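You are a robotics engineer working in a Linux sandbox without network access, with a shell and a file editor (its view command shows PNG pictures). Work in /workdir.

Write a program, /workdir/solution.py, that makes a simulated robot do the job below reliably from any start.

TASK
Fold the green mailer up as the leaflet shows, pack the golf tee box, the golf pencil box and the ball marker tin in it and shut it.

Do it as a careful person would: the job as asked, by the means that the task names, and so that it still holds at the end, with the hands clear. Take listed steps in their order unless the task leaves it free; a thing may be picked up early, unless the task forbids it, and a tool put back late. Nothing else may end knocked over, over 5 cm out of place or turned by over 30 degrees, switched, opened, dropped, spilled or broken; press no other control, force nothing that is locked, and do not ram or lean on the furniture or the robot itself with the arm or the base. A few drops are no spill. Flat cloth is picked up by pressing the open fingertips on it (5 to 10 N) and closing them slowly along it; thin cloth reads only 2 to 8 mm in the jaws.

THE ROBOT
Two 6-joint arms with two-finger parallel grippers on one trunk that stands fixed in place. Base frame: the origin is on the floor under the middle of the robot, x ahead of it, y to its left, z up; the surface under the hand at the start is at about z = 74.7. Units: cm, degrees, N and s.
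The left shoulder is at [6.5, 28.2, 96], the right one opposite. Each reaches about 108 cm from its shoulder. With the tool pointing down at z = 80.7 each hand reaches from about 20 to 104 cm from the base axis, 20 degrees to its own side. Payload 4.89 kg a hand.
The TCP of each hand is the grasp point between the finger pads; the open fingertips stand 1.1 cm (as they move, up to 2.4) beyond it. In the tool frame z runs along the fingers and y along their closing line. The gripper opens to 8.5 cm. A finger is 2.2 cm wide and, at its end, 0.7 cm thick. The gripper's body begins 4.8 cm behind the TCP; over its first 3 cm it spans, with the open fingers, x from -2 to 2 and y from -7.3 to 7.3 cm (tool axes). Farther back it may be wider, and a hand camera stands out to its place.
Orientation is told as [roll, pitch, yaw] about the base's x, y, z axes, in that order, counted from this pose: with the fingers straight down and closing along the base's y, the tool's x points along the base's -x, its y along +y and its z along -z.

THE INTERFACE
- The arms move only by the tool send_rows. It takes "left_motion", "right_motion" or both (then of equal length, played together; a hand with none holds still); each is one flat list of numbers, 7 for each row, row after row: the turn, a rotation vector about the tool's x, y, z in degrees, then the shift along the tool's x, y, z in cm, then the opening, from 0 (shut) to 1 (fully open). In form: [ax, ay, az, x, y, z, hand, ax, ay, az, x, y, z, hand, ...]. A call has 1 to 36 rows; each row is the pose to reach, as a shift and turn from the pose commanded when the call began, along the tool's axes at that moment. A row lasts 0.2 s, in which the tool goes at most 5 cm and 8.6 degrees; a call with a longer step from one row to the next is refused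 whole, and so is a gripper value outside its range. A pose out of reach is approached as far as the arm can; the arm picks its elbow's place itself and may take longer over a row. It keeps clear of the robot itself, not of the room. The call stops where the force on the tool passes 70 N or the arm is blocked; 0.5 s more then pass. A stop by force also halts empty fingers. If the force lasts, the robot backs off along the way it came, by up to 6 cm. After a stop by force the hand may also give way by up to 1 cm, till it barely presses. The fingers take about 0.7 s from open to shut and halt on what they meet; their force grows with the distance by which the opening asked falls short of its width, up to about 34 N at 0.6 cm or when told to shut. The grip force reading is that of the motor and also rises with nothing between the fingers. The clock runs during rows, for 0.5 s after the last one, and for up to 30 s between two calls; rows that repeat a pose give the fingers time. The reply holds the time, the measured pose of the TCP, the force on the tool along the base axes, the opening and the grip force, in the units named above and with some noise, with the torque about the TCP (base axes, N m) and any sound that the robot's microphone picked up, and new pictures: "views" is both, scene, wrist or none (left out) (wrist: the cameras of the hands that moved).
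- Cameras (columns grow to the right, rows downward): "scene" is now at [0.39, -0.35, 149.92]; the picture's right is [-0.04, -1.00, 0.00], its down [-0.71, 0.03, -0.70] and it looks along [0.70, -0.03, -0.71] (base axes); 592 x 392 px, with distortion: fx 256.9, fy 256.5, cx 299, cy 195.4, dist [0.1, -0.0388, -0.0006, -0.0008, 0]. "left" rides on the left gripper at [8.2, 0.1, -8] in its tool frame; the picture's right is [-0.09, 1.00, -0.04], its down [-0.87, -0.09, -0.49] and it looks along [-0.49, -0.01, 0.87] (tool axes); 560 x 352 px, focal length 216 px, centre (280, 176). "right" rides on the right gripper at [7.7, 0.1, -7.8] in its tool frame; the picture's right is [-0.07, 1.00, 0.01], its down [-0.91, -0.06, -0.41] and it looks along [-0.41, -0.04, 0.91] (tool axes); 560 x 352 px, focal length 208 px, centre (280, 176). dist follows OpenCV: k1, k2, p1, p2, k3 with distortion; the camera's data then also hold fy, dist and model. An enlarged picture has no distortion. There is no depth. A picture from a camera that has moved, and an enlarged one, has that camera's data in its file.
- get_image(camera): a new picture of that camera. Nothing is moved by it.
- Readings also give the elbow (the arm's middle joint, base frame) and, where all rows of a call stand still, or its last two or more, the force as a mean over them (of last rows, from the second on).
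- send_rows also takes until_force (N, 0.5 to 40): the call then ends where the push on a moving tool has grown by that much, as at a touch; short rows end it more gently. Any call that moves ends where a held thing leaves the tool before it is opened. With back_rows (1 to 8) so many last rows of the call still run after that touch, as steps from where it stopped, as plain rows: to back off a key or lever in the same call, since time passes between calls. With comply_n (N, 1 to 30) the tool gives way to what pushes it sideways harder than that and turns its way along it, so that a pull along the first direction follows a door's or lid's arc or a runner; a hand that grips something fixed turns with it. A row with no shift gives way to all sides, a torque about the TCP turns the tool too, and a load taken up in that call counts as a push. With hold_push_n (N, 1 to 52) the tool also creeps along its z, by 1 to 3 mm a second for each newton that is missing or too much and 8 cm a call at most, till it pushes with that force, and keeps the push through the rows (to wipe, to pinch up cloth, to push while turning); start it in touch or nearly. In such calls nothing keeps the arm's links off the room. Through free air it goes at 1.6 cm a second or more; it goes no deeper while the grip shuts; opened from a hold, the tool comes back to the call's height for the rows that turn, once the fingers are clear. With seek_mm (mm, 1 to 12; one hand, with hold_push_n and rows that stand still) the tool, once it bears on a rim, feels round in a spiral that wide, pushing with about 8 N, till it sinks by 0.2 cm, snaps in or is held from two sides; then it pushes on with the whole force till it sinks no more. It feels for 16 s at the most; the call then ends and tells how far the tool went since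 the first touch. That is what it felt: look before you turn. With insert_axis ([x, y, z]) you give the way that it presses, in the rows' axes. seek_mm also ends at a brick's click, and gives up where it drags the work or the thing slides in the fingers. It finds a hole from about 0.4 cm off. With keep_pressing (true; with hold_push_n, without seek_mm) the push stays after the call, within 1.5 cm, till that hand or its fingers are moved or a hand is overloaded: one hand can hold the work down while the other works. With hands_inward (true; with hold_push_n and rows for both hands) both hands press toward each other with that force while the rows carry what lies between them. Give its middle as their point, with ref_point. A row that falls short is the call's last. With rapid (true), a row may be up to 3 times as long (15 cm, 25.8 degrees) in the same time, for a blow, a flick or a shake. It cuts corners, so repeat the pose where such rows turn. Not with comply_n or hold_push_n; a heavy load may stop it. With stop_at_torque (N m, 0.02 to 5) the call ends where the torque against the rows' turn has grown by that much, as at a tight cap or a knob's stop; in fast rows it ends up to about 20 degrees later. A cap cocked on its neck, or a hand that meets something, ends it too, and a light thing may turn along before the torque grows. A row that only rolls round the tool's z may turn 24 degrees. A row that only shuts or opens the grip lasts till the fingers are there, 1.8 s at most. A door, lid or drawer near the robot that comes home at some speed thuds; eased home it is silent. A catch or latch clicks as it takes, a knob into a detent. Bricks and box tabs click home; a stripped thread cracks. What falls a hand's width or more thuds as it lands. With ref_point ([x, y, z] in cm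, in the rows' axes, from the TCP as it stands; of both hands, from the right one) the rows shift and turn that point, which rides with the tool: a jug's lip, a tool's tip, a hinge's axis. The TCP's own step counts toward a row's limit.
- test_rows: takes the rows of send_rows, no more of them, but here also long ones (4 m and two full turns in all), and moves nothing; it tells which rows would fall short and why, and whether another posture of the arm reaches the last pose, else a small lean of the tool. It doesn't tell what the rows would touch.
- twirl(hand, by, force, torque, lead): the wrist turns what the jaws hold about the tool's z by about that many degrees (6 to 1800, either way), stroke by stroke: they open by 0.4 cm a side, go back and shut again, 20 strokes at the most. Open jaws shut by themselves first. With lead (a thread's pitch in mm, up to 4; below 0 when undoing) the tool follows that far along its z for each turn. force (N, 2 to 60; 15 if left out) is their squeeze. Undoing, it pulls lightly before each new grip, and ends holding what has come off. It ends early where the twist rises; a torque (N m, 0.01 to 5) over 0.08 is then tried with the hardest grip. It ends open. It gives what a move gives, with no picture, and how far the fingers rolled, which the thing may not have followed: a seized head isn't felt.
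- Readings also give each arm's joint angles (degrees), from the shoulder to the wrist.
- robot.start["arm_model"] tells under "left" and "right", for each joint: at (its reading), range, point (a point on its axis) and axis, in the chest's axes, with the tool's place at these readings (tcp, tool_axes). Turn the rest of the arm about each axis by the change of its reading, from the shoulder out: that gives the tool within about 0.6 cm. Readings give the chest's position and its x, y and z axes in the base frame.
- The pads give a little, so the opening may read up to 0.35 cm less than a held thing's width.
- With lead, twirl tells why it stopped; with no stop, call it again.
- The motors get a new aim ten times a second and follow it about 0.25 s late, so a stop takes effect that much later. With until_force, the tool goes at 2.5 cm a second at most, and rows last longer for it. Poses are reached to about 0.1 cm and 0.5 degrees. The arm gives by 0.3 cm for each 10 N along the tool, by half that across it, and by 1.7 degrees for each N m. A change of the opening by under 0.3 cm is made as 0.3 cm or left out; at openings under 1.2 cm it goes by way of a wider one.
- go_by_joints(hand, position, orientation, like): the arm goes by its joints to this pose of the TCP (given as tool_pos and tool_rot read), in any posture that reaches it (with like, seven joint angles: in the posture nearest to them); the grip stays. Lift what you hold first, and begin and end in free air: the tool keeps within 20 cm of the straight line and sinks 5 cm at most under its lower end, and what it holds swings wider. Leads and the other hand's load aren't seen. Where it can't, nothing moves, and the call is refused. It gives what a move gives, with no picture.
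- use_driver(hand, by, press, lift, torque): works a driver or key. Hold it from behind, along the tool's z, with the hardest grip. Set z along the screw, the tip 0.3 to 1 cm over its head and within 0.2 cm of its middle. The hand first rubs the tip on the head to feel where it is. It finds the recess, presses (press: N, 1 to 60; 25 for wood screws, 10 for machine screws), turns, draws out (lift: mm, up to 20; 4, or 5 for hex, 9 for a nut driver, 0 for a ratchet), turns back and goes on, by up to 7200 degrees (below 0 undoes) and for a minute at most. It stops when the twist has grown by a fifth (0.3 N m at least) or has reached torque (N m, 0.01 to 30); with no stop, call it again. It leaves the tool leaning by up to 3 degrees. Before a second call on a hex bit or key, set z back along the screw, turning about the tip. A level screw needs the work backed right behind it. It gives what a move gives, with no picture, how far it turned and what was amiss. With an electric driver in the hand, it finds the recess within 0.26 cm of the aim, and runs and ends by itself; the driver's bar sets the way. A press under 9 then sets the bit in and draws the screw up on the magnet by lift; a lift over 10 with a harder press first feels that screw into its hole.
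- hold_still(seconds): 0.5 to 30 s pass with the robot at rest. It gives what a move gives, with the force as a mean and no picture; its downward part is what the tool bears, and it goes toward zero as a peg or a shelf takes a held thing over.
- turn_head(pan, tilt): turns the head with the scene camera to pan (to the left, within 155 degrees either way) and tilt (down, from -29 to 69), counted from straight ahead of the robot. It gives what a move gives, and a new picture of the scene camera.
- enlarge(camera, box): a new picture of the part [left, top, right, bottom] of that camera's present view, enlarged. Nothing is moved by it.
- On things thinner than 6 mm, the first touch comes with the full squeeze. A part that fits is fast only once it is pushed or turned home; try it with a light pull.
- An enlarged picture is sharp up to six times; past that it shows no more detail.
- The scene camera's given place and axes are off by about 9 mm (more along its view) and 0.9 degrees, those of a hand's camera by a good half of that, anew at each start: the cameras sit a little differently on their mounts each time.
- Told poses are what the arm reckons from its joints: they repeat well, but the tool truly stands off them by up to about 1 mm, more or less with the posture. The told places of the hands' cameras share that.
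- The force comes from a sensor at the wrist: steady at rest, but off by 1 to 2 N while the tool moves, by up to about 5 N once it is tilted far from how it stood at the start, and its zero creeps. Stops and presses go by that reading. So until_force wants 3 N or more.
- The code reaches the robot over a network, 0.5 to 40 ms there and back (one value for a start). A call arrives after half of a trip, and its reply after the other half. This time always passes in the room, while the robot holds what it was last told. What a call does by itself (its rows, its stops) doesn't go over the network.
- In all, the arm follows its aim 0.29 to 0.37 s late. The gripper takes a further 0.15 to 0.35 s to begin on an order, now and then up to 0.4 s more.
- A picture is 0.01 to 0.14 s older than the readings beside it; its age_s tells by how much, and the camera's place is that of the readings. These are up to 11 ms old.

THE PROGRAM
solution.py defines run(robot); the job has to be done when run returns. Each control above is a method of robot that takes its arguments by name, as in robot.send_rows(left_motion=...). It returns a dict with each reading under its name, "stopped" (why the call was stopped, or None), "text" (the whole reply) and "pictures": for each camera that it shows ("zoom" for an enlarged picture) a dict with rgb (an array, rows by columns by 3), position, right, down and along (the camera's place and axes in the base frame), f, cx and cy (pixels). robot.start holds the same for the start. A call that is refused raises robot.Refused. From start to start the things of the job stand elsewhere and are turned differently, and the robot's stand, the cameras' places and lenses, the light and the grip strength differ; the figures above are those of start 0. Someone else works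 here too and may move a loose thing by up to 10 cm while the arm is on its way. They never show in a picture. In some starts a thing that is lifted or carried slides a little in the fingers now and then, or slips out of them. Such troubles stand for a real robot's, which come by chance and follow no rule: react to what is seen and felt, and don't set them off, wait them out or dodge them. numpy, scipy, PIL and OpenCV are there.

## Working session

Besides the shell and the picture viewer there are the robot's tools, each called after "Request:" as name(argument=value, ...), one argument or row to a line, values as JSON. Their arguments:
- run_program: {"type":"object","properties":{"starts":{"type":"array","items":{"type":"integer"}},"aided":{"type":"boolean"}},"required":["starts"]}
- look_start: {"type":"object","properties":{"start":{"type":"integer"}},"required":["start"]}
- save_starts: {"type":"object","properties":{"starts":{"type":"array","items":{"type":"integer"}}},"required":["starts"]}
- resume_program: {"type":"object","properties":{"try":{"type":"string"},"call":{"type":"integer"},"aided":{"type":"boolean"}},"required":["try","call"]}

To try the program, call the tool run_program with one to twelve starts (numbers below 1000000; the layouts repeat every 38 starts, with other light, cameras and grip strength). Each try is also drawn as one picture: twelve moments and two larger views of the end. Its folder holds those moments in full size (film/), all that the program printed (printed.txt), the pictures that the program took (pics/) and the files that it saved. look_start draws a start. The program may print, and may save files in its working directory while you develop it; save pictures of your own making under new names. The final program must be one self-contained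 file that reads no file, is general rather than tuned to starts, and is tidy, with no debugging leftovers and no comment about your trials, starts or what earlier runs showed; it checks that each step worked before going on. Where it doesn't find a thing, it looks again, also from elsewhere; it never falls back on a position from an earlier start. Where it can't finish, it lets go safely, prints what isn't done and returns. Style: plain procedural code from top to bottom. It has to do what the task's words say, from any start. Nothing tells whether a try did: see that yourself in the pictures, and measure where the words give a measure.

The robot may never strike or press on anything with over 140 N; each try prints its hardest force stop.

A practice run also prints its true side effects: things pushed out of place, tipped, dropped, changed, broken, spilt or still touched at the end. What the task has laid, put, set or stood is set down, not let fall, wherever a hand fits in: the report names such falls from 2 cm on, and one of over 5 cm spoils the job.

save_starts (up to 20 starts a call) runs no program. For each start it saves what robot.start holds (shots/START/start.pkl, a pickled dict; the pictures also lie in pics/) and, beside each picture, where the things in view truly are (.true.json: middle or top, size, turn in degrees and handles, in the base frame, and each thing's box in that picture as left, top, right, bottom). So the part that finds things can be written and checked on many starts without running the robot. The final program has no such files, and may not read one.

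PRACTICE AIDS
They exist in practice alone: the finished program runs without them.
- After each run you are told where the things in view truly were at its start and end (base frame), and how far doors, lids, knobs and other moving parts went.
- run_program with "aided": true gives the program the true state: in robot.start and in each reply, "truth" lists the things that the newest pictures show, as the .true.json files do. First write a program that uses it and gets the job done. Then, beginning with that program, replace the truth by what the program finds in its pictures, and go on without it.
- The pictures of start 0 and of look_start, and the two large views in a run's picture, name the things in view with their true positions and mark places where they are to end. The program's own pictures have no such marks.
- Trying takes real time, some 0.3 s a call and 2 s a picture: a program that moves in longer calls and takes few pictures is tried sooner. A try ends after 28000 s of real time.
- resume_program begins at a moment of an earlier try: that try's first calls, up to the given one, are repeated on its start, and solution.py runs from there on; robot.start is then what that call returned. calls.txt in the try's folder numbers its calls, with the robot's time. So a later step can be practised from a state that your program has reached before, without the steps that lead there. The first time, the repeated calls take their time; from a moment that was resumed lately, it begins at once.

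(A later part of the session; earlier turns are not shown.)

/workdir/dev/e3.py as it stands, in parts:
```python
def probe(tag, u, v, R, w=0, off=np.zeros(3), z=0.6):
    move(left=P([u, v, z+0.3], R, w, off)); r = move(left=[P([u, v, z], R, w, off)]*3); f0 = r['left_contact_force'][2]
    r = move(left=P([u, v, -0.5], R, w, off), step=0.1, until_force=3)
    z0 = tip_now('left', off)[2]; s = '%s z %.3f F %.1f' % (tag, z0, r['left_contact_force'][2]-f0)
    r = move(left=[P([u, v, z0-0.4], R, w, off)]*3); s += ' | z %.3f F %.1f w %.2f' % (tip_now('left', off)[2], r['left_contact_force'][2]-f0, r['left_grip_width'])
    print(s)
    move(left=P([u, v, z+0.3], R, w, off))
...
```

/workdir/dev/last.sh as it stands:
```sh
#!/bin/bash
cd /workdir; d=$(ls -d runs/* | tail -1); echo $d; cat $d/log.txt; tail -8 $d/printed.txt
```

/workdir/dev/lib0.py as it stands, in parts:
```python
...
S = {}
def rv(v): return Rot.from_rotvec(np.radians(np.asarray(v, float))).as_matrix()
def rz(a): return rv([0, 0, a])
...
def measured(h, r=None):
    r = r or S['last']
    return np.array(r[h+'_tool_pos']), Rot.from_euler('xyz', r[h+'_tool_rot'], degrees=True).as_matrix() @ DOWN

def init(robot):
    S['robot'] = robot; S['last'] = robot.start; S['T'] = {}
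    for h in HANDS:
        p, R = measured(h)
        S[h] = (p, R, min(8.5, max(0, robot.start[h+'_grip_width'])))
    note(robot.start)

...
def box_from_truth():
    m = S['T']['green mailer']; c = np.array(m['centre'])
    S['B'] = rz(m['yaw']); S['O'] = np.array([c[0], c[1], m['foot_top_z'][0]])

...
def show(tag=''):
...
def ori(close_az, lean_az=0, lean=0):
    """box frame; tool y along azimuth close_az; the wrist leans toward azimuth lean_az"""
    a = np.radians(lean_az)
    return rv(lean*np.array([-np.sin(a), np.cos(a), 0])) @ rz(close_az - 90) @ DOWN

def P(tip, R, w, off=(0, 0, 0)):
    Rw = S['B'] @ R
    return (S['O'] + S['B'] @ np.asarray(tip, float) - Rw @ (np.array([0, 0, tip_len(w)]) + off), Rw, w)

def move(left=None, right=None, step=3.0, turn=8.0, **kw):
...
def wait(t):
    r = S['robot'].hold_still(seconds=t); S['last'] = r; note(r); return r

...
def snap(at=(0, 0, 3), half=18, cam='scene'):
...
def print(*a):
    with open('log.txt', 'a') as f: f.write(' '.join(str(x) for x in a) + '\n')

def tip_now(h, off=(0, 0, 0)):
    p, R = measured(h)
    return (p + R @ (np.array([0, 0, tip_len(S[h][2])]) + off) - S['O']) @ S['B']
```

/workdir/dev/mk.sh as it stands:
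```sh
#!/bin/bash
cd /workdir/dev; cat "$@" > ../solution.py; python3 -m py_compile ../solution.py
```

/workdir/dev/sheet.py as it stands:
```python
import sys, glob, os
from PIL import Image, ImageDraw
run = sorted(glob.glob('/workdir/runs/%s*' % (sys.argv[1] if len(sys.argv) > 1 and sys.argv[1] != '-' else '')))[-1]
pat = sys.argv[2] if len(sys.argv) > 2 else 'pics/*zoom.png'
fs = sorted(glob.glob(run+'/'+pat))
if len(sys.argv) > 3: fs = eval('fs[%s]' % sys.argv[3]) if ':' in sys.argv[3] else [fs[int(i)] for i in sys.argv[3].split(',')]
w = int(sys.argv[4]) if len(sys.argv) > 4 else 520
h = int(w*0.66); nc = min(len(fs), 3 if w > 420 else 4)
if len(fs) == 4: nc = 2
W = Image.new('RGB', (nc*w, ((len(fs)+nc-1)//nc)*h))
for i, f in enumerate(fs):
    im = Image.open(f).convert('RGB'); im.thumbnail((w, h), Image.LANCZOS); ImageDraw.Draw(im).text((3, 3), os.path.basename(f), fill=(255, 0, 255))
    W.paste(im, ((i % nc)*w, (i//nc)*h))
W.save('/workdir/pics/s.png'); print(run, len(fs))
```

```bash
cd /workdir; python3 dev/sheet.py; dev/last.sh
```

```text
runs/008_start19
table z -0.019 F 0.1 | z -0.029 F 12.9 w 0.00
wall edge z 0.271 F 0.5 | z 0.241 F 10.9 w 0.00
wall mid z 0.281 F 0.2 | z 0.251 F 11.8 w 0.00
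wall hinge z 0.251 F 0.5 | z 0.231 F 11.1 w 0.00
base z 0.281 F 0.6 | z 0.261 F 10.8 w 0.00
ear z 0.271 F 0.7 | z 0.231 F 12.1 w 0.00
table z -0.029 F 0.6 | z -0.039 F 13.1 w 0.00
outer z 0.281 F 0.8 | z 0.261 F 11.6 w 0.00
inner z 0.261 F 0.5 | z 0.241 F 10.9 w 0.00
inner edge z 0.281 F 0.9 | z 0.261 F 10.7 w 0.00
table z -0.019 F 0.7 | z -0.029 F 12.8 w 0.00
table z -0.009 F 0.5 | z -0.019 F 10.9 w 0.00
wing z 0.271 F 1.2 | z 0.251 F 9.5 w 0.00
lid z 0.271 F 0.4 | z 0.251 F 8.9 w 0.00
tuck z 0.271 F 1.3 | z 0.251 F 8.1 w 0.00
lean y 10 z 0.305 F 0.1 | z 0.715 F -0.6 w 0.00
lean y 20 z 0.345 F 0.1 | z 0.765 F -0.8 w 0.00
  File "solution.py", line 80, in move
    r = S['robot'].send_rows(**args, **kw)
           ~~~~~~~~~~~~^^
Refused: row 1 steps farther than a row can; nothing moved
Traceback (most recent call last):
  File "/workdir/dev/sheet.py", line 10, in <module>
    W = Image.new('RGB', (nc*w, ((len(fs)+nc-1)//nc)*h))
                                 ~~~~~~~~~~~~~~^^~~
ZeroDivisionError: integer division or modulo by zero
```

View /workdir/pics/s.png

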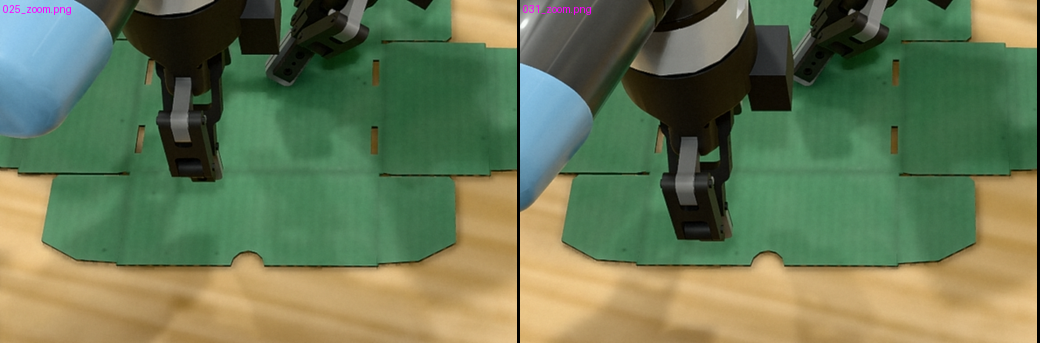

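```bash
cd /workdir/dev && cat > e2.py <<'EOF'
def mom(tag, off):
    r = S['last']; F = (np.array(r['left_contact_force']) @ S['B']) - S['F0']; a = S['T'].get('front wall', {}).get('now', 0); t = np.radians(a)
    tp = tip_now('left', off); m = (np.array(S['T']['green mailer']['centre']) - S['O']) @ S['B']
    print(tag, tp[1:], 'w', r['left_grip_width'], 'ang', a, 'Fr %.1f Fp %.1f' % (-F[1]*np.cos(t)+F[2]*np.sin(t), -F[1]*np.sin(t)-F[2]*np.cos(t)), '%.1f' % m[1], S['T']['green mailer']['tilt'], r['text'].split('tilt')[-1][14:])
    return a
def run(robot):
    init(robot); box_from_truth()
    Rh = ori(90, 0, 40)
    u = -2.5
    Rl = ori(90); w = 0; off = np.zeros(3)
    move(right=P([0, 2, 8], Rh, 0), left=P([u, -15, 8], Rl, w, off))
    move(right=P([0, 2, 1.8], Rh, 0), left=P([u, -15, 0.8], Rl, w, off))
    S['F0'] = np.array(wait(1)['left_contact_force']) @ S['B']
    r = move(right=P([0, 2, -0.6], Rh, 0), step=0.3); show('hold')
    for name, Rl, w, off, z0 in (('side0', ori(180), 0, np.array([1.1, 0, 0]), -0.1), ('pad', ori(90, -90, 3), 8, np.array([0, -4, 0]), -0.06), ('back', ori(90), 0, np.array([0, .7, 0]), -0.1)):
        if name == 'side0': off = off*np.sign(Rl[1, 0])
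        print(name); v0 = ((np.array(S['T']['green mailer']['centre']) - S['O']) @ S['B'])[1]
        move(left=P([u, -15, 1], Rl, w, off))
        move(left=[P([u, v0-13.2, z0], Rl, w, off)]*3, step=0.3); mom('down', off)
        for d in (0, .2, .4, .6, .8, 1.0):
            r0 = 7.3-d
            move(left=[P([u, v0-5.65-r0, z0], Rl, w, off)]*3, step=0.1); mom('d%.1f' % d, off)
        for a in (5, 10, 15, 20, 25, 30, 35, 40, 50, 60):
            t = np.radians(a)
            move(left=[P([u, v0-5.65 - r0*np.cos(t), z0+r0*np.sin(t)], Rl, w, off)]*3, step=0.3)
            if mom('a%d' % a, off) < a-8: break
        move(left=P([u, -15, 7], Rl, w, off), step=1); a = mom('rel', off)
        if a > 10: break
    wait(10); mom('rel', off)
    snap((0,-6,0)); show()
    if a < 12: return
    Rl = ori(180, -90, 35); off = np.array([1.1*np.sign(Rl[1,0]), 0, 0])
    def at(a, r=5): 
        t = np.radians(a); return P([u, v0-5.65 - r*np.cos(t)-.15*np.sin(t), max(.15+r*np.sin(t)-.15*np.cos(t), 1.4)], Rl, 0, off)
    move(left=P([u, -16, 7], Rl, 0, off)); move(left=P([u, -15, 1.4], Rl, 0, off))
    S['F0'] = np.array(wait(1)['left_contact_force']) @ S['B']
    a0 = 20
    for top in (60, 90, 110, 130):
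        for b in list(range(a0+15, top, 15))+[top]:
            move(left=[at(b)]*3, step=0.5); mom('up%d' % b, off)
        for b in (10, 20, 40, 60):
            move(left=[at(top-b)]*3, step=0.5); mom('back%d' % (top-b), off)
        a0 = top-15
    wait(10); mom('rel', off); wait(30); mom('rel', off)
    snap((0,-6,0)); show()
EOF
./mk.sh lib0.py e2.py
```

```text
(no output)
```

Request:
run_program(
  starts=[2],
  aided=true,
)

```text
start 2: the program ran to its end; ended at 78 s after 42 calls; force stops 0; side effects: gift is still touched; picture: runs/009_start2/film.png
truly, at the start (base frame, cm): green mailer middle [65.8, 23.6, 75.0], turned -84.0 degrees; golf tee box middle [74.0, -23.8, 76.2], turned 24.0 degrees; green mailer inside top [66.2, 23.7, 75.2], turned -84.0 degrees; golf pencil box middle [77.2, -15.3, 76.0], turned -10.0 degrees; ball marker tin middle [74.9, -9.3, 76.2], turned 42.0 degrees; green mailer left front ear middle [55.5, 33.6, 75.0], turned to -0.0 degrees (shut 90.0, open 0.0); green mailer front wall middle [56.5, 22.7, 75.0], turned to 0.0 degrees (shut 90.0, open 0.0); green mailer left outer wall middle [64.5, 36.1, 75.0], turned to -0.0 degrees (shut 90.0, open 0.0); green mailer left wall top middle [64.1, 40.0, 75.0], turned to 0.0 degrees (shut 90.0, open 0.0); gift tray middle [75.8, -16.1, 75.4], turned 3.0 degrees; green mailer right front ear middle [57.8, 11.7, 75.0], turned to -0.0 degrees (shut 90.0, open 0.0); green mailer left inner wall middle [63.7, 43.9, 75.0], turned to 0.0 degrees (shut 90.0, open 0.0); green mailer left back ear middle [73.7, 35.5, 75.0], turned to 0.0 degrees (shut 90.0, open 0.0); green mailer back wall middle [75.0, 24.6, 75.0], turned to -0.0 degrees (shut 90.0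, open 0.0); green mailer right outer wall middle [67.1, 11.2, 75.0], turned to -0.0 degrees (shut 90.0, open 0.0); green mailer right inner wall middle [67.9, 3.3, 75.0], turned to 0.0 degrees (shut 90.0, open 0.0)
truly, at the end (base frame, cm): green mailer middle [66.3, 23.7, 75.0], turned -85.0 degrees; green mailer inside top [66.7, 23.7, 75.2], turned -85.0 degrees; golf pencil box middle [77.2, -15.3, 76.0], turned -10.0 degrees; ball marker tin middle [74.9, -9.3, 76.2], turned 42.0 degrees; green mailer back wall middle [75.6, 24.5, 75.0], turned to 0.0 degrees (shut 90.0, open 0.0); green mailer right outer wall middle [67.5, 11.2, 75.0], turned to 0.0 degrees (shut 90.0, open 0.0); green mailer front wall middle [57.1, 22.9, 75.0], turned to 0.0 degrees (shut 90.0, open 0.0); green mailer right back ear middle [76.4, 13.5, 75.0], turned to 0.1 degrees (shut 90.0, open 0.0); green mailer left outer wall middle [65.2, 36.1, 75.0], turned to 0.0 degrees (shut 90.0, open 0.0); green mailer right front ear middle [58.2, 11.9, 75.0], turned to 0.0 degrees (shut 90.0, open 0.0); green mailer left front ear middle [56.3, 33.9, 75.0], turned to 0.0 degrees (shut 90.0, open 0.0); green mailer left back ear middle [74.5, 35.5, 75.0], turned to 0.0 degrees (shut 90.0, open 0.0); green mailer right wall top middle [67.8, 7.3, 75.0], turned to -0.0 degrees (shut 90.0, open 0.0); green mailer lid middle [84.7, 25.3, 75.0], turned to -0.0 degrees (shut 90.0, open 0.0); green mailer left wall top middle [64.9, 40.1, 75.0], turned to -0.0 degrees (shut 90.0, open 0.0); green mailer right lid wing middle [85.6, 14.9, 75.0], turned to 0.0 degrees (shut 90.0, open 0.0)
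truly, parts that move: green mailer left front ear turns from 90 (shut) to 0 (open) degrees: -0 at the start, -0 to -0 on the way, 0 at the end; green mailer front wall turns from 90 (shut) to 0 (open) degrees: 0 at the start, 0 to 12.1 on the way, 0 at the end; green mailer left outer wall turns from 90 (shut) to 0 (open) degrees: -0 at the start, -0 to -0 on the way, 0 at the end; green mailer left wall top turns from 90 (shut) to 0 (open) degrees: 0 at the start, 0 to 0 on the way, -0 at the end; green mailer right front ear turns from 90 (shut) to 0 (open) degrees: -0 at the start, -0 to -0 on the way, 0 at the end; green mailer left inner wall turns from 90 (shut) to 0 (open) degrees: 0 at the start, 0 to 0 on the way, 0 at the end; green mailer left back ear turns from 90 (shut) to 0 (open) degrees: 0 at the start, 0 to 0 on the way, 0 at the end; green mailer back wall turns from 90 (shut) to 0 (open) degrees: -0 at the start, -0 to -0 on the way, 0 at the end
```

```bash
cd /workdir; python3 dev/sheet.py; dev/last.sh
```

```text
/workdir/runs/009_start2 1
runs/009_start2
hold t=8 L[ -2.52 -15.16 0.84] w0.00 F[0.5 0.4 0.3] R[-0.01 2.05 0.89] w0.00 F[ 4.3 -5.1 29. ] M[0. 0. 0.1] -84 t0
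side0
down [-13.29  -0.06] w 0.0 ang 0.0 Fr 0.6 Fp 0.4 0.0 0 
d0.0 [-13.06  -0.07] w 0.0 ang 0.0 Fr 0.7 Fp 0.3 0.0 0 
d0.2 [-12.96  -0.05] w 0.0 ang -0.0 Fr 4.9 Fp -1.2 0.0 0 
d0.4 [-12.81  -0.05] w 0.0 ang -0.0 Fr 6.0 Fp -0.6 0.1 0 
d0.6 [-12.7   -0.08] w 0.0 ang -0.0 Fr 7.5 Fp -0.5 0.2 0 
d0.8 [-12.6   -0.04] w 0.0 ang -0.0 Fr 10.9 Fp -1.6 0.3 0 
d1.0 [-12.43  -0.1 ] w 0.0 ang -0.0 Fr 10.4 Fp -1.0 0.5 0 
a5 [-12.39   0.35] w 0.0 ang 3.7 Fr 10.2 Fp 1.5 0.5 0 
a10 [-12.33   0.95] w 0.0 ang 8.2 Fr 8.8 Fp 2.6 0.5 0 
a15 [-12.23   1.43] w 0.0 ang 12.1 Fr 9.8 Fp 3.6 0.5 0 
a20 [-11.66   2.08] w 0.0 ang 0.1 Fr 0.5 Fp 0.7 0.6 0 
rel [-15.03   7.05] w 0.0 ang 0.1 Fr 0.1 Fp 0.4 0.6 0 
pad
down [-12.68  -0.02] w 8.09 ang 0.1 Fr 0.4 Fp 0.5 0.6 0 
d0.0 [-12.44  -0.03] w 8.09 ang 0.1 Fr 0.5 Fp 0.0 0.6 0 
d0.2 [-12.29   0.01] w 8.09 ang 0.1 Fr 2.4 Fp 0.1 0.6 0 
d0.4 [-12.2   -0.01] w 8.15 ang 0.0 Fr 6.9 Fp 0.5 0.6 0 
d0.6 [-12.17  -0.04] w 8.21 ang -0.0 Fr 9.6 Fp -0.2 0.6 0 
d0.8 [-11.64   0.17] w 8.15 ang -0.0 Fr 2.9 Fp -4.3 0.6 0 
d1.0 [-11.45   0.15] w 8.15 ang -0.0 Fr 3.4 Fp -4.2 0.6 0 
a5 [-11.32   0.57] w 8.09 ang 0.0 Fr 0.9 Fp 0.6 0.6 0 
a10 [-11.31   1.11] w 8.09 ang 0.0 Fr 0.5 Fp 0.7 0.6 0 
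rel [-15.06   7.08] w 8.09 ang 0.0 Fr 0.5 Fp 0.6 0.6 0 
back
down [-12.64  -0.07] w 0.0 ang 0.0 Fr 0.3 Fp 0.5 0.6 0 
d0.0 [-12.42  -0.1 ] w 0.0 ang 0.0 Fr 0.5 Fp 0.2 0.6 0 
d0.2 [-12.23   0.  ] w 0.0 ang -0.0 Fr 1.6 Fp -0.2 0.6 0 
d0.4 [-12.11   0.12] w 0.0 ang -0.0 Fr 3.4 Fp -5.1 0.6 0 
d0.6 [-11.9    0.17] w 0.0 ang -0.0 Fr 3.1 Fp -4.6 0.6 0 
d0.8 [-11.68   0.19] w 0.0 ang -0.0 Fr 3.3 Fp -4.8 0.6 0 
d1.0 [-11.4    0.19] w 0.0 ang -0.0 Fr 3.7 Fp -6.3 0.6 0 
a5 [-11.38   0.49] w 0.0 ang 0.0 Fr 0.2 Fp 0.1 0.6 0 
a10 [-11.32   1.01] w 0.0 ang 0.0 Fr 0.2 Fp 0.6 0.6 0 
rel [-15.07   7.07] w 0.0 ang 0.0 Fr 0.0 Fp 0.4 0.6 0 
rel [-15.07   7.05] w 0.0 ang 0.0 Fr -0.1 Fp 0.5 0.5 0 
t=78 L[ -2.44 -15.77 7.05] w0.00 F[-0.3 0.4 -0.2] R[0.1 2.38 0.91] w0.00 F[ 5.1 4.7 27.5] M[-0. 0.5 0.1] -85 t0
```

```bash
cd /workdir/dev && python3 - <<'EOF'
s=open('e2.py').read()
head=s[:s.index('def run')]
tail=s[s.index("    wait(10); mom('rel', off)\n    snap"):]
p=open('e3.py').read(); p=p[:p.index('def run')]
mid='''
def run(robot):
    init(robot); box_from_truth()
    move(left=P([-19, -10, 5], ori(0), 0))
    for lean in (0, 10, 20, 30, 40):
        probe('lean y %d' % lean, -19, -10, ori(0, 0, lean), z=0.8)
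    Rh = ori(90, 0, 30)
    u = -2.5
    Rl = ori(90); w = 0; off = np.zeros(3)
    move(left=P([u, -15, 8], Rl, w, off))
    move(right=P([-1, 4, 8], Rh, 0))
    move(right=P([-1, 4, 1.8], Rh, 0), left=P([u, -15, 0.8], Rl, w, off))
    S['F0'] = np.array(wait(1)['left_contact_force']) @ S['B']
    r = move(right=P([-1, 4, -0.8], Rh, 0), step=0.3); show('hold')
    w = 8; R0 = ori(90); sx = np.sign(R0[0, 0]); off = np.array([1.1*sx, -4, 0]); z0 = -0.05; v0 = 0
    def Rr(yaw, roll, lean): return rv([lean, 0, 0]) @ rz(yaw) @ rv([0, -roll, 0]) @ R0
    Rl = Rr(4, -2, 2)
    move(left=P([u, -14, 1], Rl, w, off))
    move(left=[P([u, -13.2, z0], Rl, w, off)]*3, step=0.3); mom('down', off)
    r0 = 7.3-0.4
    def arc(a, R, r=r0):
        t = np.radians(a); return P([u, -5.65 - r*np.cos(t), z0+r*np.sin(t)], R, w, off)
    for a, R in ((0, Rl), (3, Rl), (6, Rr(4, 5, 2)), (8, Rr(4, 20, 2)), (8, Rr(4, 20, 15)), (9, Rr(-5, 20, 30)), (15, Rr(-5, 15, 35)), (20, Rr(-5, 10, 35)), (25, Rr(-5, 10, 35)), (30, Rr(-5, 10, 35)), (35, Rr(-5, 10, 35)), (40, Rr(-5, 10, 35)), (50, Rr(-5, 10, 30)), (60, Rr(-5, 10, 20))):
        move(left=[arc(a, R)]*3, step=0.2, turn=3)
        if mom('a%d' % a, off) < a-12: break
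    Rl = R
    move(left=P([u, -15, 7], Rl, w, off), step=1); a = mom('rel', off)
'''
open('e2.py','w').write(head+p+mid+tail)
EOF
./mk.sh lib0.py e2.py
```

```text
(no output)
```

Request:
run_program(
  starts=[2],
  aided=true,
)

```text
start 2: the program ran to its end; ended at 190 s after 86 calls; force stops 0; side effects: gift is still touched; gift front is still touched; picture: runs/010_start2/film.png
truly, at the start (base frame, cm): green mailer middle [65.8, 23.6, 75.0], turned -84.0 degrees; golf tee box middle [74.0, -23.8, 76.2], turned 24.0 degrees; green mailer inside top [66.2, 23.7, 75.2], turned -84.0 degrees; golf pencil box middle [77.2, -15.3, 76.0], turned -10.0 degrees; ball marker tin middle [74.9, -9.3, 76.2], turned 42.0 degrees; green mailer left front ear middle [55.5, 33.6, 75.0], turned to -0.0 degrees (shut 90.0, open 0.0); green mailer front wall middle [56.5, 22.7, 75.0], turned to 0.0 degrees (shut 90.0, open 0.0); green mailer left outer wall middle [64.5, 36.1, 75.0], turned to -0.0 degrees (shut 90.0, open 0.0); green mailer left wall top middle [64.1, 40.0, 75.0], turned to 0.0 degrees (shut 90.0, open 0.0); gift tray middle [75.8, -16.1, 75.4], turned 3.0 degrees; green mailer right front ear middle [57.8, 11.7, 75.0], turned to -0.0 degrees (shut 90.0, open 0.0); green mailer left inner wall middle [63.7, 43.9, 75.0], turned to 0.0 degrees (shut 90.0, open 0.0); green mailer left back ear middle [73.7, 35.5, 75.0], turned to 0.0 degrees (shut 90.0, open 0.0); green mailer back wall middle [75.0, 24.6, 75.0], turned to -0.0 degrees (shut 90.0, open 0.0); green mailer right outer wall middle [67.1, 11.2, 75.0], turned to -0.0 degrees (shut 90.0, open 0.0); green mailer right inner wall middle [67.9, 3.3, 75.0], turned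 to 0.0 degrees (shut 90.0, open 0.0)
truly, at the end (base frame, cm): green mailer middle [66.1, 23.8, 75.0], turned -85.0 degrees; green mailer inside top [66.5, 23.8, 75.2], turned -85.0 degrees; golf pencil box middle [77.2, -15.3, 76.0], turned -10.0 degrees; ball marker tin middle [74.9, -9.3, 76.2], turned 42.0 degrees; green mailer front wall middle [59.0, 23.2, 78.3], turned to 66.5 degrees (shut 90.0, open 0.0); green mailer back wall middle [75.4, 24.6, 75.0], turned to 0.0 degrees (shut 90.0, open 0.0); green mailer left front ear middle [58.1, 34.2, 78.2], turned to 0.0 degrees (shut 90.0, open 0.0); green mailer right back ear middle [76.2, 13.6, 75.0], turned to 0.0 degrees (shut 90.0, open 0.0); green mailer left back ear middle [74.3, 35.6, 75.0], turned to 0.0 degrees (shut 90.0, open 0.0); green mailer right outer wall middle [67.2, 11.4, 75.1], turned to 0.5 degrees (shut 90.0, open 0.0); green mailer right front ear middle [60.0, 12.2, 78.2], turned to 0.0 degrees (shut 90.0, open 0.0); green mailer left outer wall middle [65.0, 36.3, 75.1], turned to 0.5 degrees (shut 90.0, open 0.0); green mailer lid middle [84.5, 25.4, 75.0], turned to -0.0 degrees (shut 90.0, open 0.0); green mailer right wall top middle [67.5, 7.4, 75.1], turned to -0.0 degrees (shut 90.0, open 0.0); green mailer left wall top middle [64.7, 40.2, 75.1], turned to -0.0 degrees (shut 90.0, open 0.0); green mailer right lid wing middle [85.3, 15.0, 75.0], turned to 0.0 degrees (shut 90.0, open 0.0)
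truly, parts that move: green mailer left front ear turns from 90 (shut) to 0 (open) degrees: -0 at the start, -0 to -0 on the way, 0 at the end; green mailer front wall turns from 90 (shut) to 0 (open) degrees: 0 at the start, 0 to 124.3 on the way, 66.5 at the end; green mailer left outer wall turns from 90 (shut) to 0 (open) degrees: -0 at the start, -0 to 0.7 on the way, 0.5 at the end; green mailer left wall top turns from 90 (shut) to 0 (open) degrees: 0 at the start, 0 to 0 on the way, -0 at the end; green mailer right front ear turns from 90 (shut) to 0 (open) degrees: -0 at the start, -0 to -0 on the way, 0 at the end; green mailer left inner wall turns from 90 (shut) to 0 (open) degrees: 0 at the start, 0 to 0 on the way, 0 at the end; green mailer left back ear turns from 90 (shut) to 0 (open) degrees: 0 at the start, 0 to 0 on the way, 0 at the end; green mailer back wall turns from 90 (shut) to 0 (open) degrees: -0 at the start, -0 to 3.7 on the way, 0 at the end
```

```bash
cd /workdir; python3 dev/sheet.py; dev/last.sh
```

```text
/workdir/runs/010_start2 2
runs/010_start2
lean y 0 z 5.011 F 0.1 | z 5.021 F 0.2 w 0.00
lean y 10 z -0.034 F 0.0 | z -0.044 F 3.9 w 0.00
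lean y 20 z 0.058 F 1.0 | z 0.045 F 7.5 w 0.00
lean y 30 z 0.128 F 0.5 | z 0.114 F 10.5 w 0.00
lean y 40 z 0.199 F 0.2 | z 0.195 F 11.6 w 0.00
hold t=51 L[ -2.48 -15.09 0.8 ] w0.00 F[0. 0.1 0.2] R[-0.92 4.1 0.75] w0.00 F[ 4.9 -6.1 27.4] M[0. 0. 0.1] -84 t0
down [-13.22  -0.01] w 8.0 ang -0.0 Fr 0.6 Fp -0.4 0.0 0 
a0 [-12.77  -0.06] w 8.12 ang 0.3 Fr 6.1 Fp -0.4 0.1 0 
a3 [-12.78   0.24] w 8.09 ang 2.4 Fr 4.8 Fp 1.0 0.1 0 
a6 [-12.68   0.62] w 8.09 ang 5.0 Fr 4.1 Fp 1.9 0.1 0 
a8 [-12.63   0.89] w 8.09 ang 5.4 Fr 3.5 Fp 1.5 0.2 0 
a8 [-12.61   0.9 ] w 8.12 ang 5.1 Fr 5.8 Fp 2.3 0.2 0 
a9 [-12.72   1.09] w 8.12 ang 8.2 Fr 5.3 Fp 3.6 0.3 0 
a15 [-12.49   1.74] w 8.09 ang 13.1 Fr 3.8 Fp 4.2 0.3 1 
a20 [-12.24   2.29] w 8.09 ang 13.9 Fr 2.6 Fp 4.1 0.3 3 
a25 [-12.12   2.84] w 8.09 ang 15.8 Fr 4.6 Fp 4.3 0.3 4 
a30 [-11.76   3.39] w 8.09 ang 24.7 Fr 3.9 Fp 4.5 0.3 2 
a35 [-11.41   3.93] w 8.09 ang 31.3 Fr 3.0 Fp 4.4 0.3 1 
a40 [-11.04   4.43] w 8.09 ang 36.3 Fr 2.5 Fp 4.4 0.3 1 
a50 [-10.15   5.25] w 8.09 ang 48.1 Fr 0.6 Fp 3.9 0.3 0 
a60 [-9.21  5.95] w 8.03 ang 58.7 Fr -0.6 Fp 3.4 0.3 0 
rel [-15.04   7.06] w 8.0 ang 26.6 Fr -0.2 Fp 0.6 0.3 0 
rel [-15.03   7.05] w 8.0 ang 26.6 Fr 0.0 Fp 0.5 0.3 0 
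t=94 L[ -3.2 -11.14 8.28] w8.00 F[-0.8 0.1 -0.4] R[-0.93 4.41 0.74] w0.00 F[ 3.9 1.6 25.6] M[-0.2 0.3 0.1] -85 t0 FW=27
up35 [-9.89  2.9 ] w 0.0 ang 38.9 Fr 0.8 Fp 1.1 0.3 0 
up50 [-8.99  3.86] w 0.0 ang 49.4 Fr 0.3 Fp 2.2 0.3 0 
up60 [-8.36  4.36] w 0.0 ang 55.9 Fr 0.0 Fp 3.5 0.3 0 
back50 [-9.    3.87] w 0.0 ang 49.3 Fr -0.3 Fp 1.5 0.3 0 
back40 [-9.62  3.21] w 0.0 ang 42.2 Fr 0.7 Fp 0.9 0.3 0 
back20 [-10.35   1.69] w 0.0 ang 29.7 Fr -0.1 Fp 0.2 0.3 0 
back0 [-10.62   1.41] w 0.0 ang 28.0 Fr -0.3 Fp 0.1 0.3 0 
up60 [-8.35  4.31] w 0.0 ang 54.7 Fr -1.1 Fp 3.7 0.3 1 
up75 [-7.09  4.99] w 0.0 ang 69.9 Fr -0.9 Fp 3.9 0.3 1 
up90 [-5.88  5.21] w 0.0 ang 84.7 Fr -0.7 Fp 3.7 0.3 0 
back80 [-6.7   5.09] w 0.0 ang 75.4 Fr 1.2 Fp 2.4 0.3 0 
back70 [-7.53  4.8 ] w 0.0 ang 66.0 Fr 0.4 Fp 1.1 0.3 0 
back50 [-8.99  3.84] w 0.0 ang 49.3 Fr 0.1 Fp 0.3 0.3 0 
back30 [-10.03   2.52] w 0.0 ang 41.4 Fr 0.2 Fp -0.3 0.3 0 
up90 [-5.84  5.06] w 0.0 ang 84.7 Fr -0.5 Fp 3.7 0.3 0 
up105 [-4.51  5.08] w 0.0 ang 99.8 Fr -0.8 Fp 3.8 0.3 0 
up110 [-4.07  4.97] w 0.0 ang 105.0 Fr -1.1 Fp 3.6 0.3 0 
back100 [-4.94  5.12] w 0.0 ang 95.0 Fr -0.4 Fp 1.9 0.3 0 
back90 [-5.78  5.17] w 0.0 ang 85.8 Fr -0.0 Fp 2.4 0.3 0 
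back70 [-7.47  4.8 ] w 0.0 ang 66.5 Fr -0.5 Fp 0.4 0.3 0 
back50 [-8.92  3.9 ] w 0.0 ang 53.7 Fr 0.3 Fp -0.1 0.3 0 
up110 [-4.1   4.83] w 0.0 ang 105.1 Fr -1.3 Fp 3.6 0.3 0 
up125 [-2.92  4.39] w 0.0 ang 119.9 Fr -0.4 Fp 3.5 0.3 0 
up130 [-2.56  4.21] w 0.0 ang 124.3 Fr 0.5 Fp 2.4 0.3 0 
back120 [-3.31  4.59] w 0.0 ang 114.8 Fr -0.8 Fp 1.9 0.3 0 
back110 [-4.1   4.93] w 0.0 ang 104.8 Fr -0.9 Fp 1.8 0.3 0 
back90 [-5.79  5.19] w 0.0 ang 85.5 Fr -0.1 Fp 1.2 0.3 0 
back70 [-7.47  4.77] w 0.0 ang 66.6 Fr 0.3 Fp 0.2 0.3 0 
rel [-7.47  4.76] w 0.0 ang 66.5 Fr -0.0 Fp 0.2 0.3 0 
rel [-7.48  4.76] w 0.0 ang 66.5 Fr 0.4 Fp 0.1 0.3 0 
t=190 L[-2.48 -8.38 4.13] w0.00 F[-1.1 -1.4 0.7] R[-0.97 4.42 0.74] w0.00 F[ 2.5 2.1 25.7] M[-0.2 0.3 0.1] -85 t0 FW=66
```

```bash
cd /workdir/dev && tail -3 ../runs/010_start2/calls.txt && python3 - <<'EOF'
s=open('e2.py').read()
head=s[:s.index('def probe')]
mid='''
def run(robot):
    init(robot); box_from_truth(); show()
    S['F0'] = np.array(wait(1)['left_contact_force']) @ S['B']
    u = -6
    Rl = ori(180, -90, 35); off = np.array([1.1*np.sign(Rl[1,0]), 0, 0])
    def at(a, r=5):
        t = np.radians(a); return P([u, -5.65 - r*np.cos(t)-.15*np.sin(t), .15+r*np.sin(t)-.15*np.cos(t)], ori(180, -135, 30), 0, (0, 0, 0.6))
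    move(left=at(50))
    for top, r, t in ((140, 5, 0.5), (155, 5, 0.5), (155, 5, 20), (170, 5, 0.5), (180, 5, 0.5), (186, 5, 0.5), (186, 5, 20), (195, 2, 0.5)):
        move(left=[at(b, r) for b in list(range(60, top, 10))+[top]*3], step=0.7); wait(t); mom('up%d' % top, off)
        if top == 180: snap((0,-6,0))
        move(left=[at(b, r) for b in list(range(top, 50, -10))]+[at(50)]*3, step=0.7); mom('   rel', off)
    wait(30); mom('rel', off)
    snap((0,-6,0)); show()
'''
open('e4.py','w').write(head+mid)
EOF
./mk.sh lib0.py e4.py
```

```text
84 159.4 s hold_still
85 189.9 s hold_still
86 189.9 s enlarge
```

Request:
resume_program(
  try="010_start2",
  call=85,
  aided=true,
)

```text
start 2: the program ran to its end; ended at 354 s after 31 calls; force stops 2, the hardest at 88 N; side effects: gift is still touched; picture: runs/011_start2/film.png
truly, at the start (base frame, cm): green mailer middle [65.8, 23.6, 75.0], turned -84.0 degrees; golf tee box middle [74.0, -23.8, 76.2], turned 24.0 degrees; green mailer inside top [66.2, 23.7, 75.2], turned -84.0 degrees; golf pencil box middle [77.2, -15.3, 76.0], turned -10.0 degrees; ball marker tin middle [74.9, -9.3, 76.2], turned 42.0 degrees; green mailer left front ear middle [55.5, 33.6, 75.0], turned to -0.0 degrees (shut 90.0, open 0.0); green mailer front wall middle [56.5, 22.7, 75.0], turned to 0.0 degrees (shut 90.0, open 0.0); green mailer left outer wall middle [64.5, 36.1, 75.0], turned to -0.0 degrees (shut 90.0, open 0.0); green mailer left wall top middle [64.1, 40.0, 75.0], turned to 0.0 degrees (shut 90.0, open 0.0); gift tray middle [75.8, -16.1, 75.4], turned 3.0 degrees; green mailer right front ear middle [57.8, 11.7, 75.0], turned to -0.0 degrees (shut 90.0, open 0.0); green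 mailer left inner wall middle [63.7, 43.9, 75.0], turned to 0.0 degrees (shut 90.0, open 0.0); green mailer left back ear middle [73.7, 35.5, 75.0], turned to 0.0 degrees (shut 90.0, open 0.0); green mailer back wall middle [75.0, 24.6, 75.0], turned to -0.0 degrees (shut 90.0, open 0.0); green mailer right outer wall middle [67.1, 11.2, 75.0], turned to -0.0 degrees (shut 90.0, open 0.0); green mailer right inner wall middle [67.9, 3.3, 75.0], turned to 0.0 degrees (shut 90.0, open 0.0)
truly, at the end (base frame, cm): green mailer middle [66.8, 24.2, 75.0], turned -88.0 degrees; green mailer inside top [67.2, 24.2, 75.2], turned -88.0 degrees; golf pencil box middle [77.2, -15.3, 76.0], turned -10.0 degrees; ball marker tin middle [74.9, -9.3, 76.2], turned 42.0 degrees; green mailer back wall middle [76.1, 24.6, 75.0], turned to 0.0 degrees (shut 90.0, open 0.0); green mailer left front ear middle [59.7, 34.6, 78.6], turned to -28.7 degrees (shut 90.0, open 0.0); green mailer front wall middle [61.3, 24.0, 78.6], turned to 93.5 degrees (shut 90.0, open 0.0); green mailer right back ear middle [76.4, 13.6, 75.0], turned to 0.0 degrees (shut 90.0, open 0.0); green mailer right outer wall middle [67.3, 11.7, 75.0], turned to 0.1 degrees (shut 90.0, open 0.0); green mailer left back ear middle [75.5, 35.6, 75.0], turned to 0.2 degrees (shut 90.0, open 0.0); green mailer left outer wall middle [66.3, 36.7, 75.0], turned to 0.2 degrees (shut 90.0, open 0.0); green mailer right front ear middle [60.3, 13.4, 78.6], turned to -35.2 degrees (shut 90.0, open 0.0); green mailer lid middle [85.2, 25.0, 75.0], turned to -0.0 degrees (shut 90.0, open 0.0); green mailer left wall top middle [66.1, 40.7, 75.0], turned to -0.0 degrees (shut 90.0, open 0.0); green mailer right wall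 top middle [67.4, 7.7, 75.0], turned to -0.0 degrees (shut 90.0, open 0.0); green mailer right lid wing middle [85.6, 14.5, 75.0], turned to 0.0 degrees (shut 90.0, open 0.0)
truly, parts that move: green mailer left front ear turns from 90 (shut) to 0 (open) degrees: -0 at the start, -53.8 to -0 on the way, -28.7 at the end; green mailer front wall turns from 90 (shut) to 0 (open) degrees: 0 at the start, 0 to 156.7 on the way, 93.5 at the end; green mailer left outer wall turns from 90 (shut) to 0 (open) degrees: -0 at the start, -0 to 0.7 on the way, 0.2 at the end; green mailer left wall top turns from 90 (shut) to 0 (open) degrees: 0 at the start, 0 to 0 on the way, -0 at the end; green mailer right front ear turns from 90 (shut) to 0 (open) degrees: -0 at the start, -63.9 to -0 on the way, -35.2 at the end; green mailer left inner wall turns from 90 (shut) to 0 (open) degrees: 0 at the start, 0 to 0 on the way, -0 at the end; green mailer left back ear turns from 90 (shut) to 0 (open) degrees: 0 at the start, 0 to 0.2 on the way, 0.2 at the end; green mailer back wall turns from 90 (shut) to 0 (open) degrees: -0 at the start, -0 to 3.7 on the way, 0 at the end
```

```bash
cd /workdir; python3 dev/sheet.py; dev/last.sh
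```

```text
/workdir/runs/011_start2 2
runs/011_start2
t=190 L[-2.16 -8.72 4.14] w0.00 F[-1. -1.4 0.7] R[-0.84 4.1 0.73] w0.00 F[ 2.5 2.2 25.7] M[0. 0. 0.1] -85 t0 FW=66
up140 [-1.21  4.49] w 0.0 ang 136.6 Fr -1.8 Fp 3.4 0.0 0 
   rel [-8.17  4.83] w 0.0 ang 75.7 Fr -1.0 Fp -0.5 0.0 0 
up155 [-0.49  3.62] w 0.0 ang 146.5 Fr -1.1 Fp 8.3 0.0 0 
   rel [-8.21  4.84] w 0.0 ang 83.0 Fr -0.6 Fp -0.9 0.0 0 
up155 [-0.46  3.61] w 0.0 ang 147.0 Fr 0.0 Fp 7.0 0.0 0 
   rel [-8.17  4.84] w 0.0 ang 87.7 Fr -0.7 Fp -1.0 0.0 0 
up170 [-0.03  2.8 ] w 0.0 ang 155.0 Fr 1.1 Fp 16.8 0.0 0 
   rel [-8.21  4.81] w 0.0 ang 90.7 Fr -0.9 Fp -1.3 0.0 0 
up180 [0.01 2.7 ] w 0.0 ang 156.0 Fr 3.4 Fp 36.3 0.0 0 
   rel [-8.2   4.83] w 0.0 ang 92.4 Fr -0.9 Fp -1.2 0.0 0 
up186 [0.02 2.65] w 0.0 ang 156.3 Fr 7.6 Fp 47.0 0.0 0 
   rel [0.19 2.78] w 0.0 ang 155.2 Fr 0.8 Fp 10.2 0.2 0 stops so far: 1, the hardest at 88 N
stopped in row 3 (left hand): the force on the tool passed its limit at 88 N (the readings are from after the stop); the commanded pose is now the measured one
up186 [0.07 2.37] w 0.0 ang 156.7 Fr 6.6 Fp 49.5 0.4 0 stops so far: 1, the hardest at 88 N
   rel [0.21 2.56] w 0.0 ang 155.2 Fr 0.3 Fp 10.2 0.6 0 stops so far: 2, the hardest at 88 N
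stopped in row 4 (left hand): the force on the tool passed its limit at 85 N (the readings are from after the stop); the commanded pose is now the measured one
up195 [-2.67  1.2 ] w 0.0 ang 153.8 Fr 9.7 Fp 17.1 0.7 0 stops so far: 2, the hardest at 88 N
   rel [-8.1   4.37] w 0.0 ang 93.5 Fr -1.3 Fp -0.6 0.7 0 stops so far: 2, the hardest at 88 N
rel [-8.09  4.37] w 0.0 ang 93.5 Fr -1.3 Fp -0.9 0.7 0 stops so far: 2, the hardest at 88 N
t=354 L[-6.14 -9.12 3.98] w0.00 F[-0.6 -0.6 -0.9] R[-0.89 4.29 0.77] w0.00 F[2.3 1.7 5.9] M[-0.3 0.7 0.1] -88 t0 LFE=-29 FW=94 RFE=-35
```

View /workdir/pics/s.png

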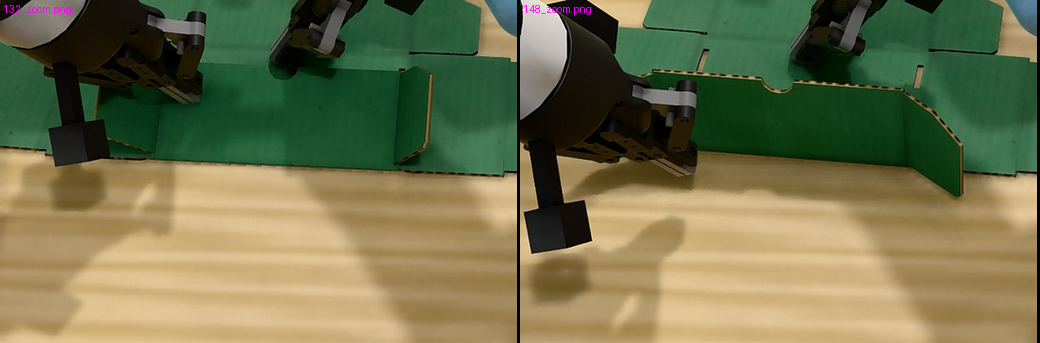

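```bash
cd /workdir/dev && cat > e5.py <<'EOF'
def run(robot):
    init(robot); box_from_truth()
    cam = robot.start['pictures']['left']; p0, R0 = measured('left')
    C = R0.T @ np.c_[cam['right'], cam['down'], cam['along']]; c = R0.T @ (cam['position']-p0)
    U, _, Vt = np.linalg.svd(C); C = U @ Vt
    Rw = S['B'] @ np.c_[[-1, 0, 0], [0, 1, 0], [0, 0, -1]] @ C.T
    for u, v, h, half in ((-9, -6, 30, 12), (-9, 9, 30, 12), (-7, 23, 30, 13), (-18, 0, 30, 10), (0, 8, 45, 36)):
        R = rv(S['B'][:, 0]*18) @ Rw
        move(left=(S['O'] + S['B'] @ [u, v, h] - R @ c, R, 8.5)); wait(0.5)
        snap((u, v, 0), half, 'left')
    R = rv(S['B'][:, 0]*10) @ Rw
    move(left=(S['O'] + S['B'] @ [-26, -5, 15] - R @ c, R, 8.5)); wait(0.5)
    snap((-24, -2.7, 0), 3.2, 'left')
    for d in (12, 10, 8):
        move(left=P([-d/2, 0, 15], ori(90), 0), right=P([20, 0, 15], ori(-90), 0)); move(right=P([d/2, 0, 15], ori(-90), 0)); show('gap %d' % d); print(S['last']['text'].split('tilt')[-1][14:])
    for d in (6, 4, 3):
        move(left=P([-d/2, 0, 15], ori(90, 180, 20), 0), right=P([d/2, 0, 15], ori(-90, 0, 20), 0)); show('lean gap %d' % d); print(S['last']['text'].split('tilt')[-1][14:])
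    snap((0, 0, 25), 40)
    r = robot.test_rows(left_motion=[0, 0, 0, -10, 0, 0, 0, 0, 0, 0, 0, 80, 0, 0]); print(r)
    r = robot.get_image(camera='scene'); print(r.keys())
EOF
./mk.sh lib0.py e5.py
```

```text
(no output)
```

Request:
run_program(
  starts=[19],
  aided=true,
)

```text
start 19: the program ran to its end; ended at 37 s after 37 calls; force stops 0; side effects: none; picture: runs/012_start19/film.png
truly, at the start (base frame, cm): green mailer middle [48.4, 21.2, 75.0], turned -79.0 degrees; golf tee box middle [37.2, -18.0, 76.1], turned 96.0 degrees; green mailer inside top [48.8, 21.3, 75.1], turned -79.0 degrees; golf pencil box middle [45.7, -16.9, 76.0], turned 79.0 degrees; ball marker tin middle [51.8, -15.5, 76.1], turned 168.0 degrees; green mailer back wall middle [57.6, 23.0, 75.0], turned to -0.0 degrees (shut 90.0, open 0.0); green mailer lid middle [66.5, 24.7, 75.0], turned to -0.0 degrees (shut 90.0, open 0.0); green mailer left back ear middle [55.3, 33.8, 75.0], turned to 0.0 degrees (shut 90.0, open 0.0); green mailer left lid wing middle [64.5, 34.9, 75.0], turned to 0.0 degrees (shut 90.0, open 0.0); gift tray middle [44.7, -16.5, 75.3], turned -69.0 degrees; green mailer tuck flap middle [75.1, 26.4, 75.0], turned to -0.0 degrees (shut 90.0, open 0.0); green mailer left outer wall middle [46.1, 33.5, 75.0], turned to -0.0 degrees (shut 90.0, open 0.0); green mailer right lid wing middle [68.4, 14.5, 75.0], turned to 0.0 degrees (shut 90.0, open 0.0); green mailer right back ear middle [59.5, 12.1, 75.0], turned to 0.0 degrees (shut 90.0, open 0.0); green mailer left wall top middle [45.3, 37.4, 75.0], turned to 0.0 degrees (shut 90.0, open 0.0); green mailer left inner wall middle [44.6, 41.3, 75.0], turned to 0.0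 degrees (shut 90.0, open 0.0)
truly, at the end (base frame, cm): green mailer middle [48.4, 21.2, 75.0], turned -79.0 degrees; golf tee box middle [37.2, -18.0, 76.1], turned 96.0 degrees; green mailer inside top [48.8, 21.3, 75.1], turned -79.0 degrees; golf pencil box middle [45.7, -16.9, 76.0], turned 79.0 degrees; ball marker tin middle [51.8, -15.5, 76.1], turned 168.0 degrees; green mailer back wall middle [57.6, 23.0, 75.0], turned to -0.0 degrees (shut 90.0, open 0.0); green mailer front wall middle [39.3, 19.5, 75.0], turned to 0.0 degrees (shut 90.0, open 0.0); green mailer right outer wall middle [50.8, 9.0, 75.0], turned to -0.0 degrees (shut 90.0, open 0.0); green mailer left outer wall middle [46.1, 33.5, 75.0], turned to -0.0 degrees (shut 90.0, open 0.0); green mailer right back ear middle [59.5, 12.1, 75.0], turned to 0.0 degrees (shut 90.0, open 0.0); green mailer right front ear middle [41.5, 8.7, 75.0], turned to -0.0 degrees (shut 90.0, open 0.0); green mailer left front ear middle [37.3, 30.3, 75.0], turned to -0.0 degrees (shut 90.0, open 0.0); green mailer left back ear middle [55.3, 33.8, 75.0], turned to 0.0 degrees (shut 90.0, open 0.0); green mailer right wall top middle [51.5, 5.0, 75.0], turned to 0.0 degrees (shut 90.0, open 0.0); green mailer left wall top middle [45.3, 37.4, 75.0], turned to 0.0 degrees (shut 90.0, open 0.0); green mailer right inner wall middle [52.2, 1.2, 75.0], turned to 0.0 degrees (shut 90.0, open 0.0)
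truly, parts that move: green mailer back wall turns from 90 (shut) to 0 (open) degrees: -0 at the start, -0 to -0 on the way, -0 at the end; green mailer lid turns from 90 (shut) to 0 (open) degrees: -0 at the start, -0 to -0 on the way, -0 at the end; green mailer left back ear turns from 90 (shut) to 0 (open) degrees: 0 at the start, 0 to 0 on the way, 0 at the end; green mailer left lid wing turns from 90 (shut) to 0 (open) degrees: 0 at the start, 0 to 0 on the way, 0 at the end; green mailer tuck flap turns from 90 (shut) to 0 (open) degrees: -0 at the start, -0 to -0 on the way, -0 at the end; green mailer left outer wall turns from 90 (shut) to 0 (open) degrees: -0 at the start, -0 to -0 on the way, -0 at the end; green mailer right lid wing turns from 90 (shut) to 0 (open) degrees: 0 at the start, 0 to 0 on the way, 0 at the end; green mailer right back ear turns from 90 (shut) to 0 (open) degrees: 0 at the start, 0 to 0 on the way, 0 at the end
```

```bash
cd /workdir; python3 dev/sheet.py - 'pics/*zoom.png' 5,6; dev/last.sh | cut -c1-700
```

```text
/workdir/runs/012_start19 2
runs/012_start19
gap 12 t=26 L[-6.06 -0.02 15.01] w0.00 F[-0.3 -0. -0.1] R[ 5.99 -0.07 14.97] w0.00 F[ 0.6 -0.1 -0.4] M[0. 0. 0.2] -79 t0

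gap 10 t=30 L[-5.23 0. 15. ] w0.00 F[-9.2 0. 0. ] R[ 5.07 0.03 15.01] w0.00 F[ 9.2 -0.4 0.3] M[0. 0. 0.2] -79 t0

gap 8 t=33 L[-4.57 0.12 15.02] w0.00 F[-30.2 1.6 0. ] R[ 4.65 0.13 15.03] w0.00 F[30.3 -1.3 1.1] M[0. 0. 0.2] -79 t0

lean gap 6 t=35 L[-2.98 -0.02 15. ] w0.00 F[-0.5 -0.7 1. ] R[ 3.11 -0.05 15.03] w0.00 F[-3.1 0.4 -0.1] M[0. 0. 0.2] -79 t0

lean gap 4 t=36 L[-2.02 -0.05 15. ] w0.00 F[-0.8 -0.6 0.6] R[ 2.1 -0.03 14.98] w0.00 F[-1.5 0.1 -0.4] M[0. 0. 0.2] -79 t0

lean gap 3 t=36 L[-1.57 -0.05 14.99] w0.00 F[-1. -0.6 0.8] R[ 1.59 -0.02 14.98] w0.00 F[-1.5 0.3 0.4] M[0. 0. 0.2] -79 t0

{'stopped': None, 'text': 'left hand would fall short: row 2 (row 2: joint 3 at its end (1 is at the shoulder); short by 30.1 cm and 0.0 degrees; no clear posture reaches the last pose from here)', 'left hand would fall short': 'row 2 (row 2: joint 3 at its end (1 is at the shoulder); short by 30.1 cm and 0.0 degrees; no clear posture reaches the last pose from here)', 'truth': [{'name': 'green mailer', 'centre': [48.4, 21.2, 75.0], 'size': [17.6, 11.3, 0.3], 'yaw': -79.0, 'tilt': 0, 'foot_top_z': [74.8, 75.1]}, {'name': 'golf tee box', 'centre': [37.2, -18.0, 76.1], 'size': [8.9, 4.7, 1.8], 'yaw': 96.0, 'tilt': 0, 'foot_top_z': [75.2, 77.0]}, {'name': 'green mailer inside', 'top': [48.8, 21
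dict_keys(['stopped', 'text', 'taken', 'truth', 'pictures'])
```

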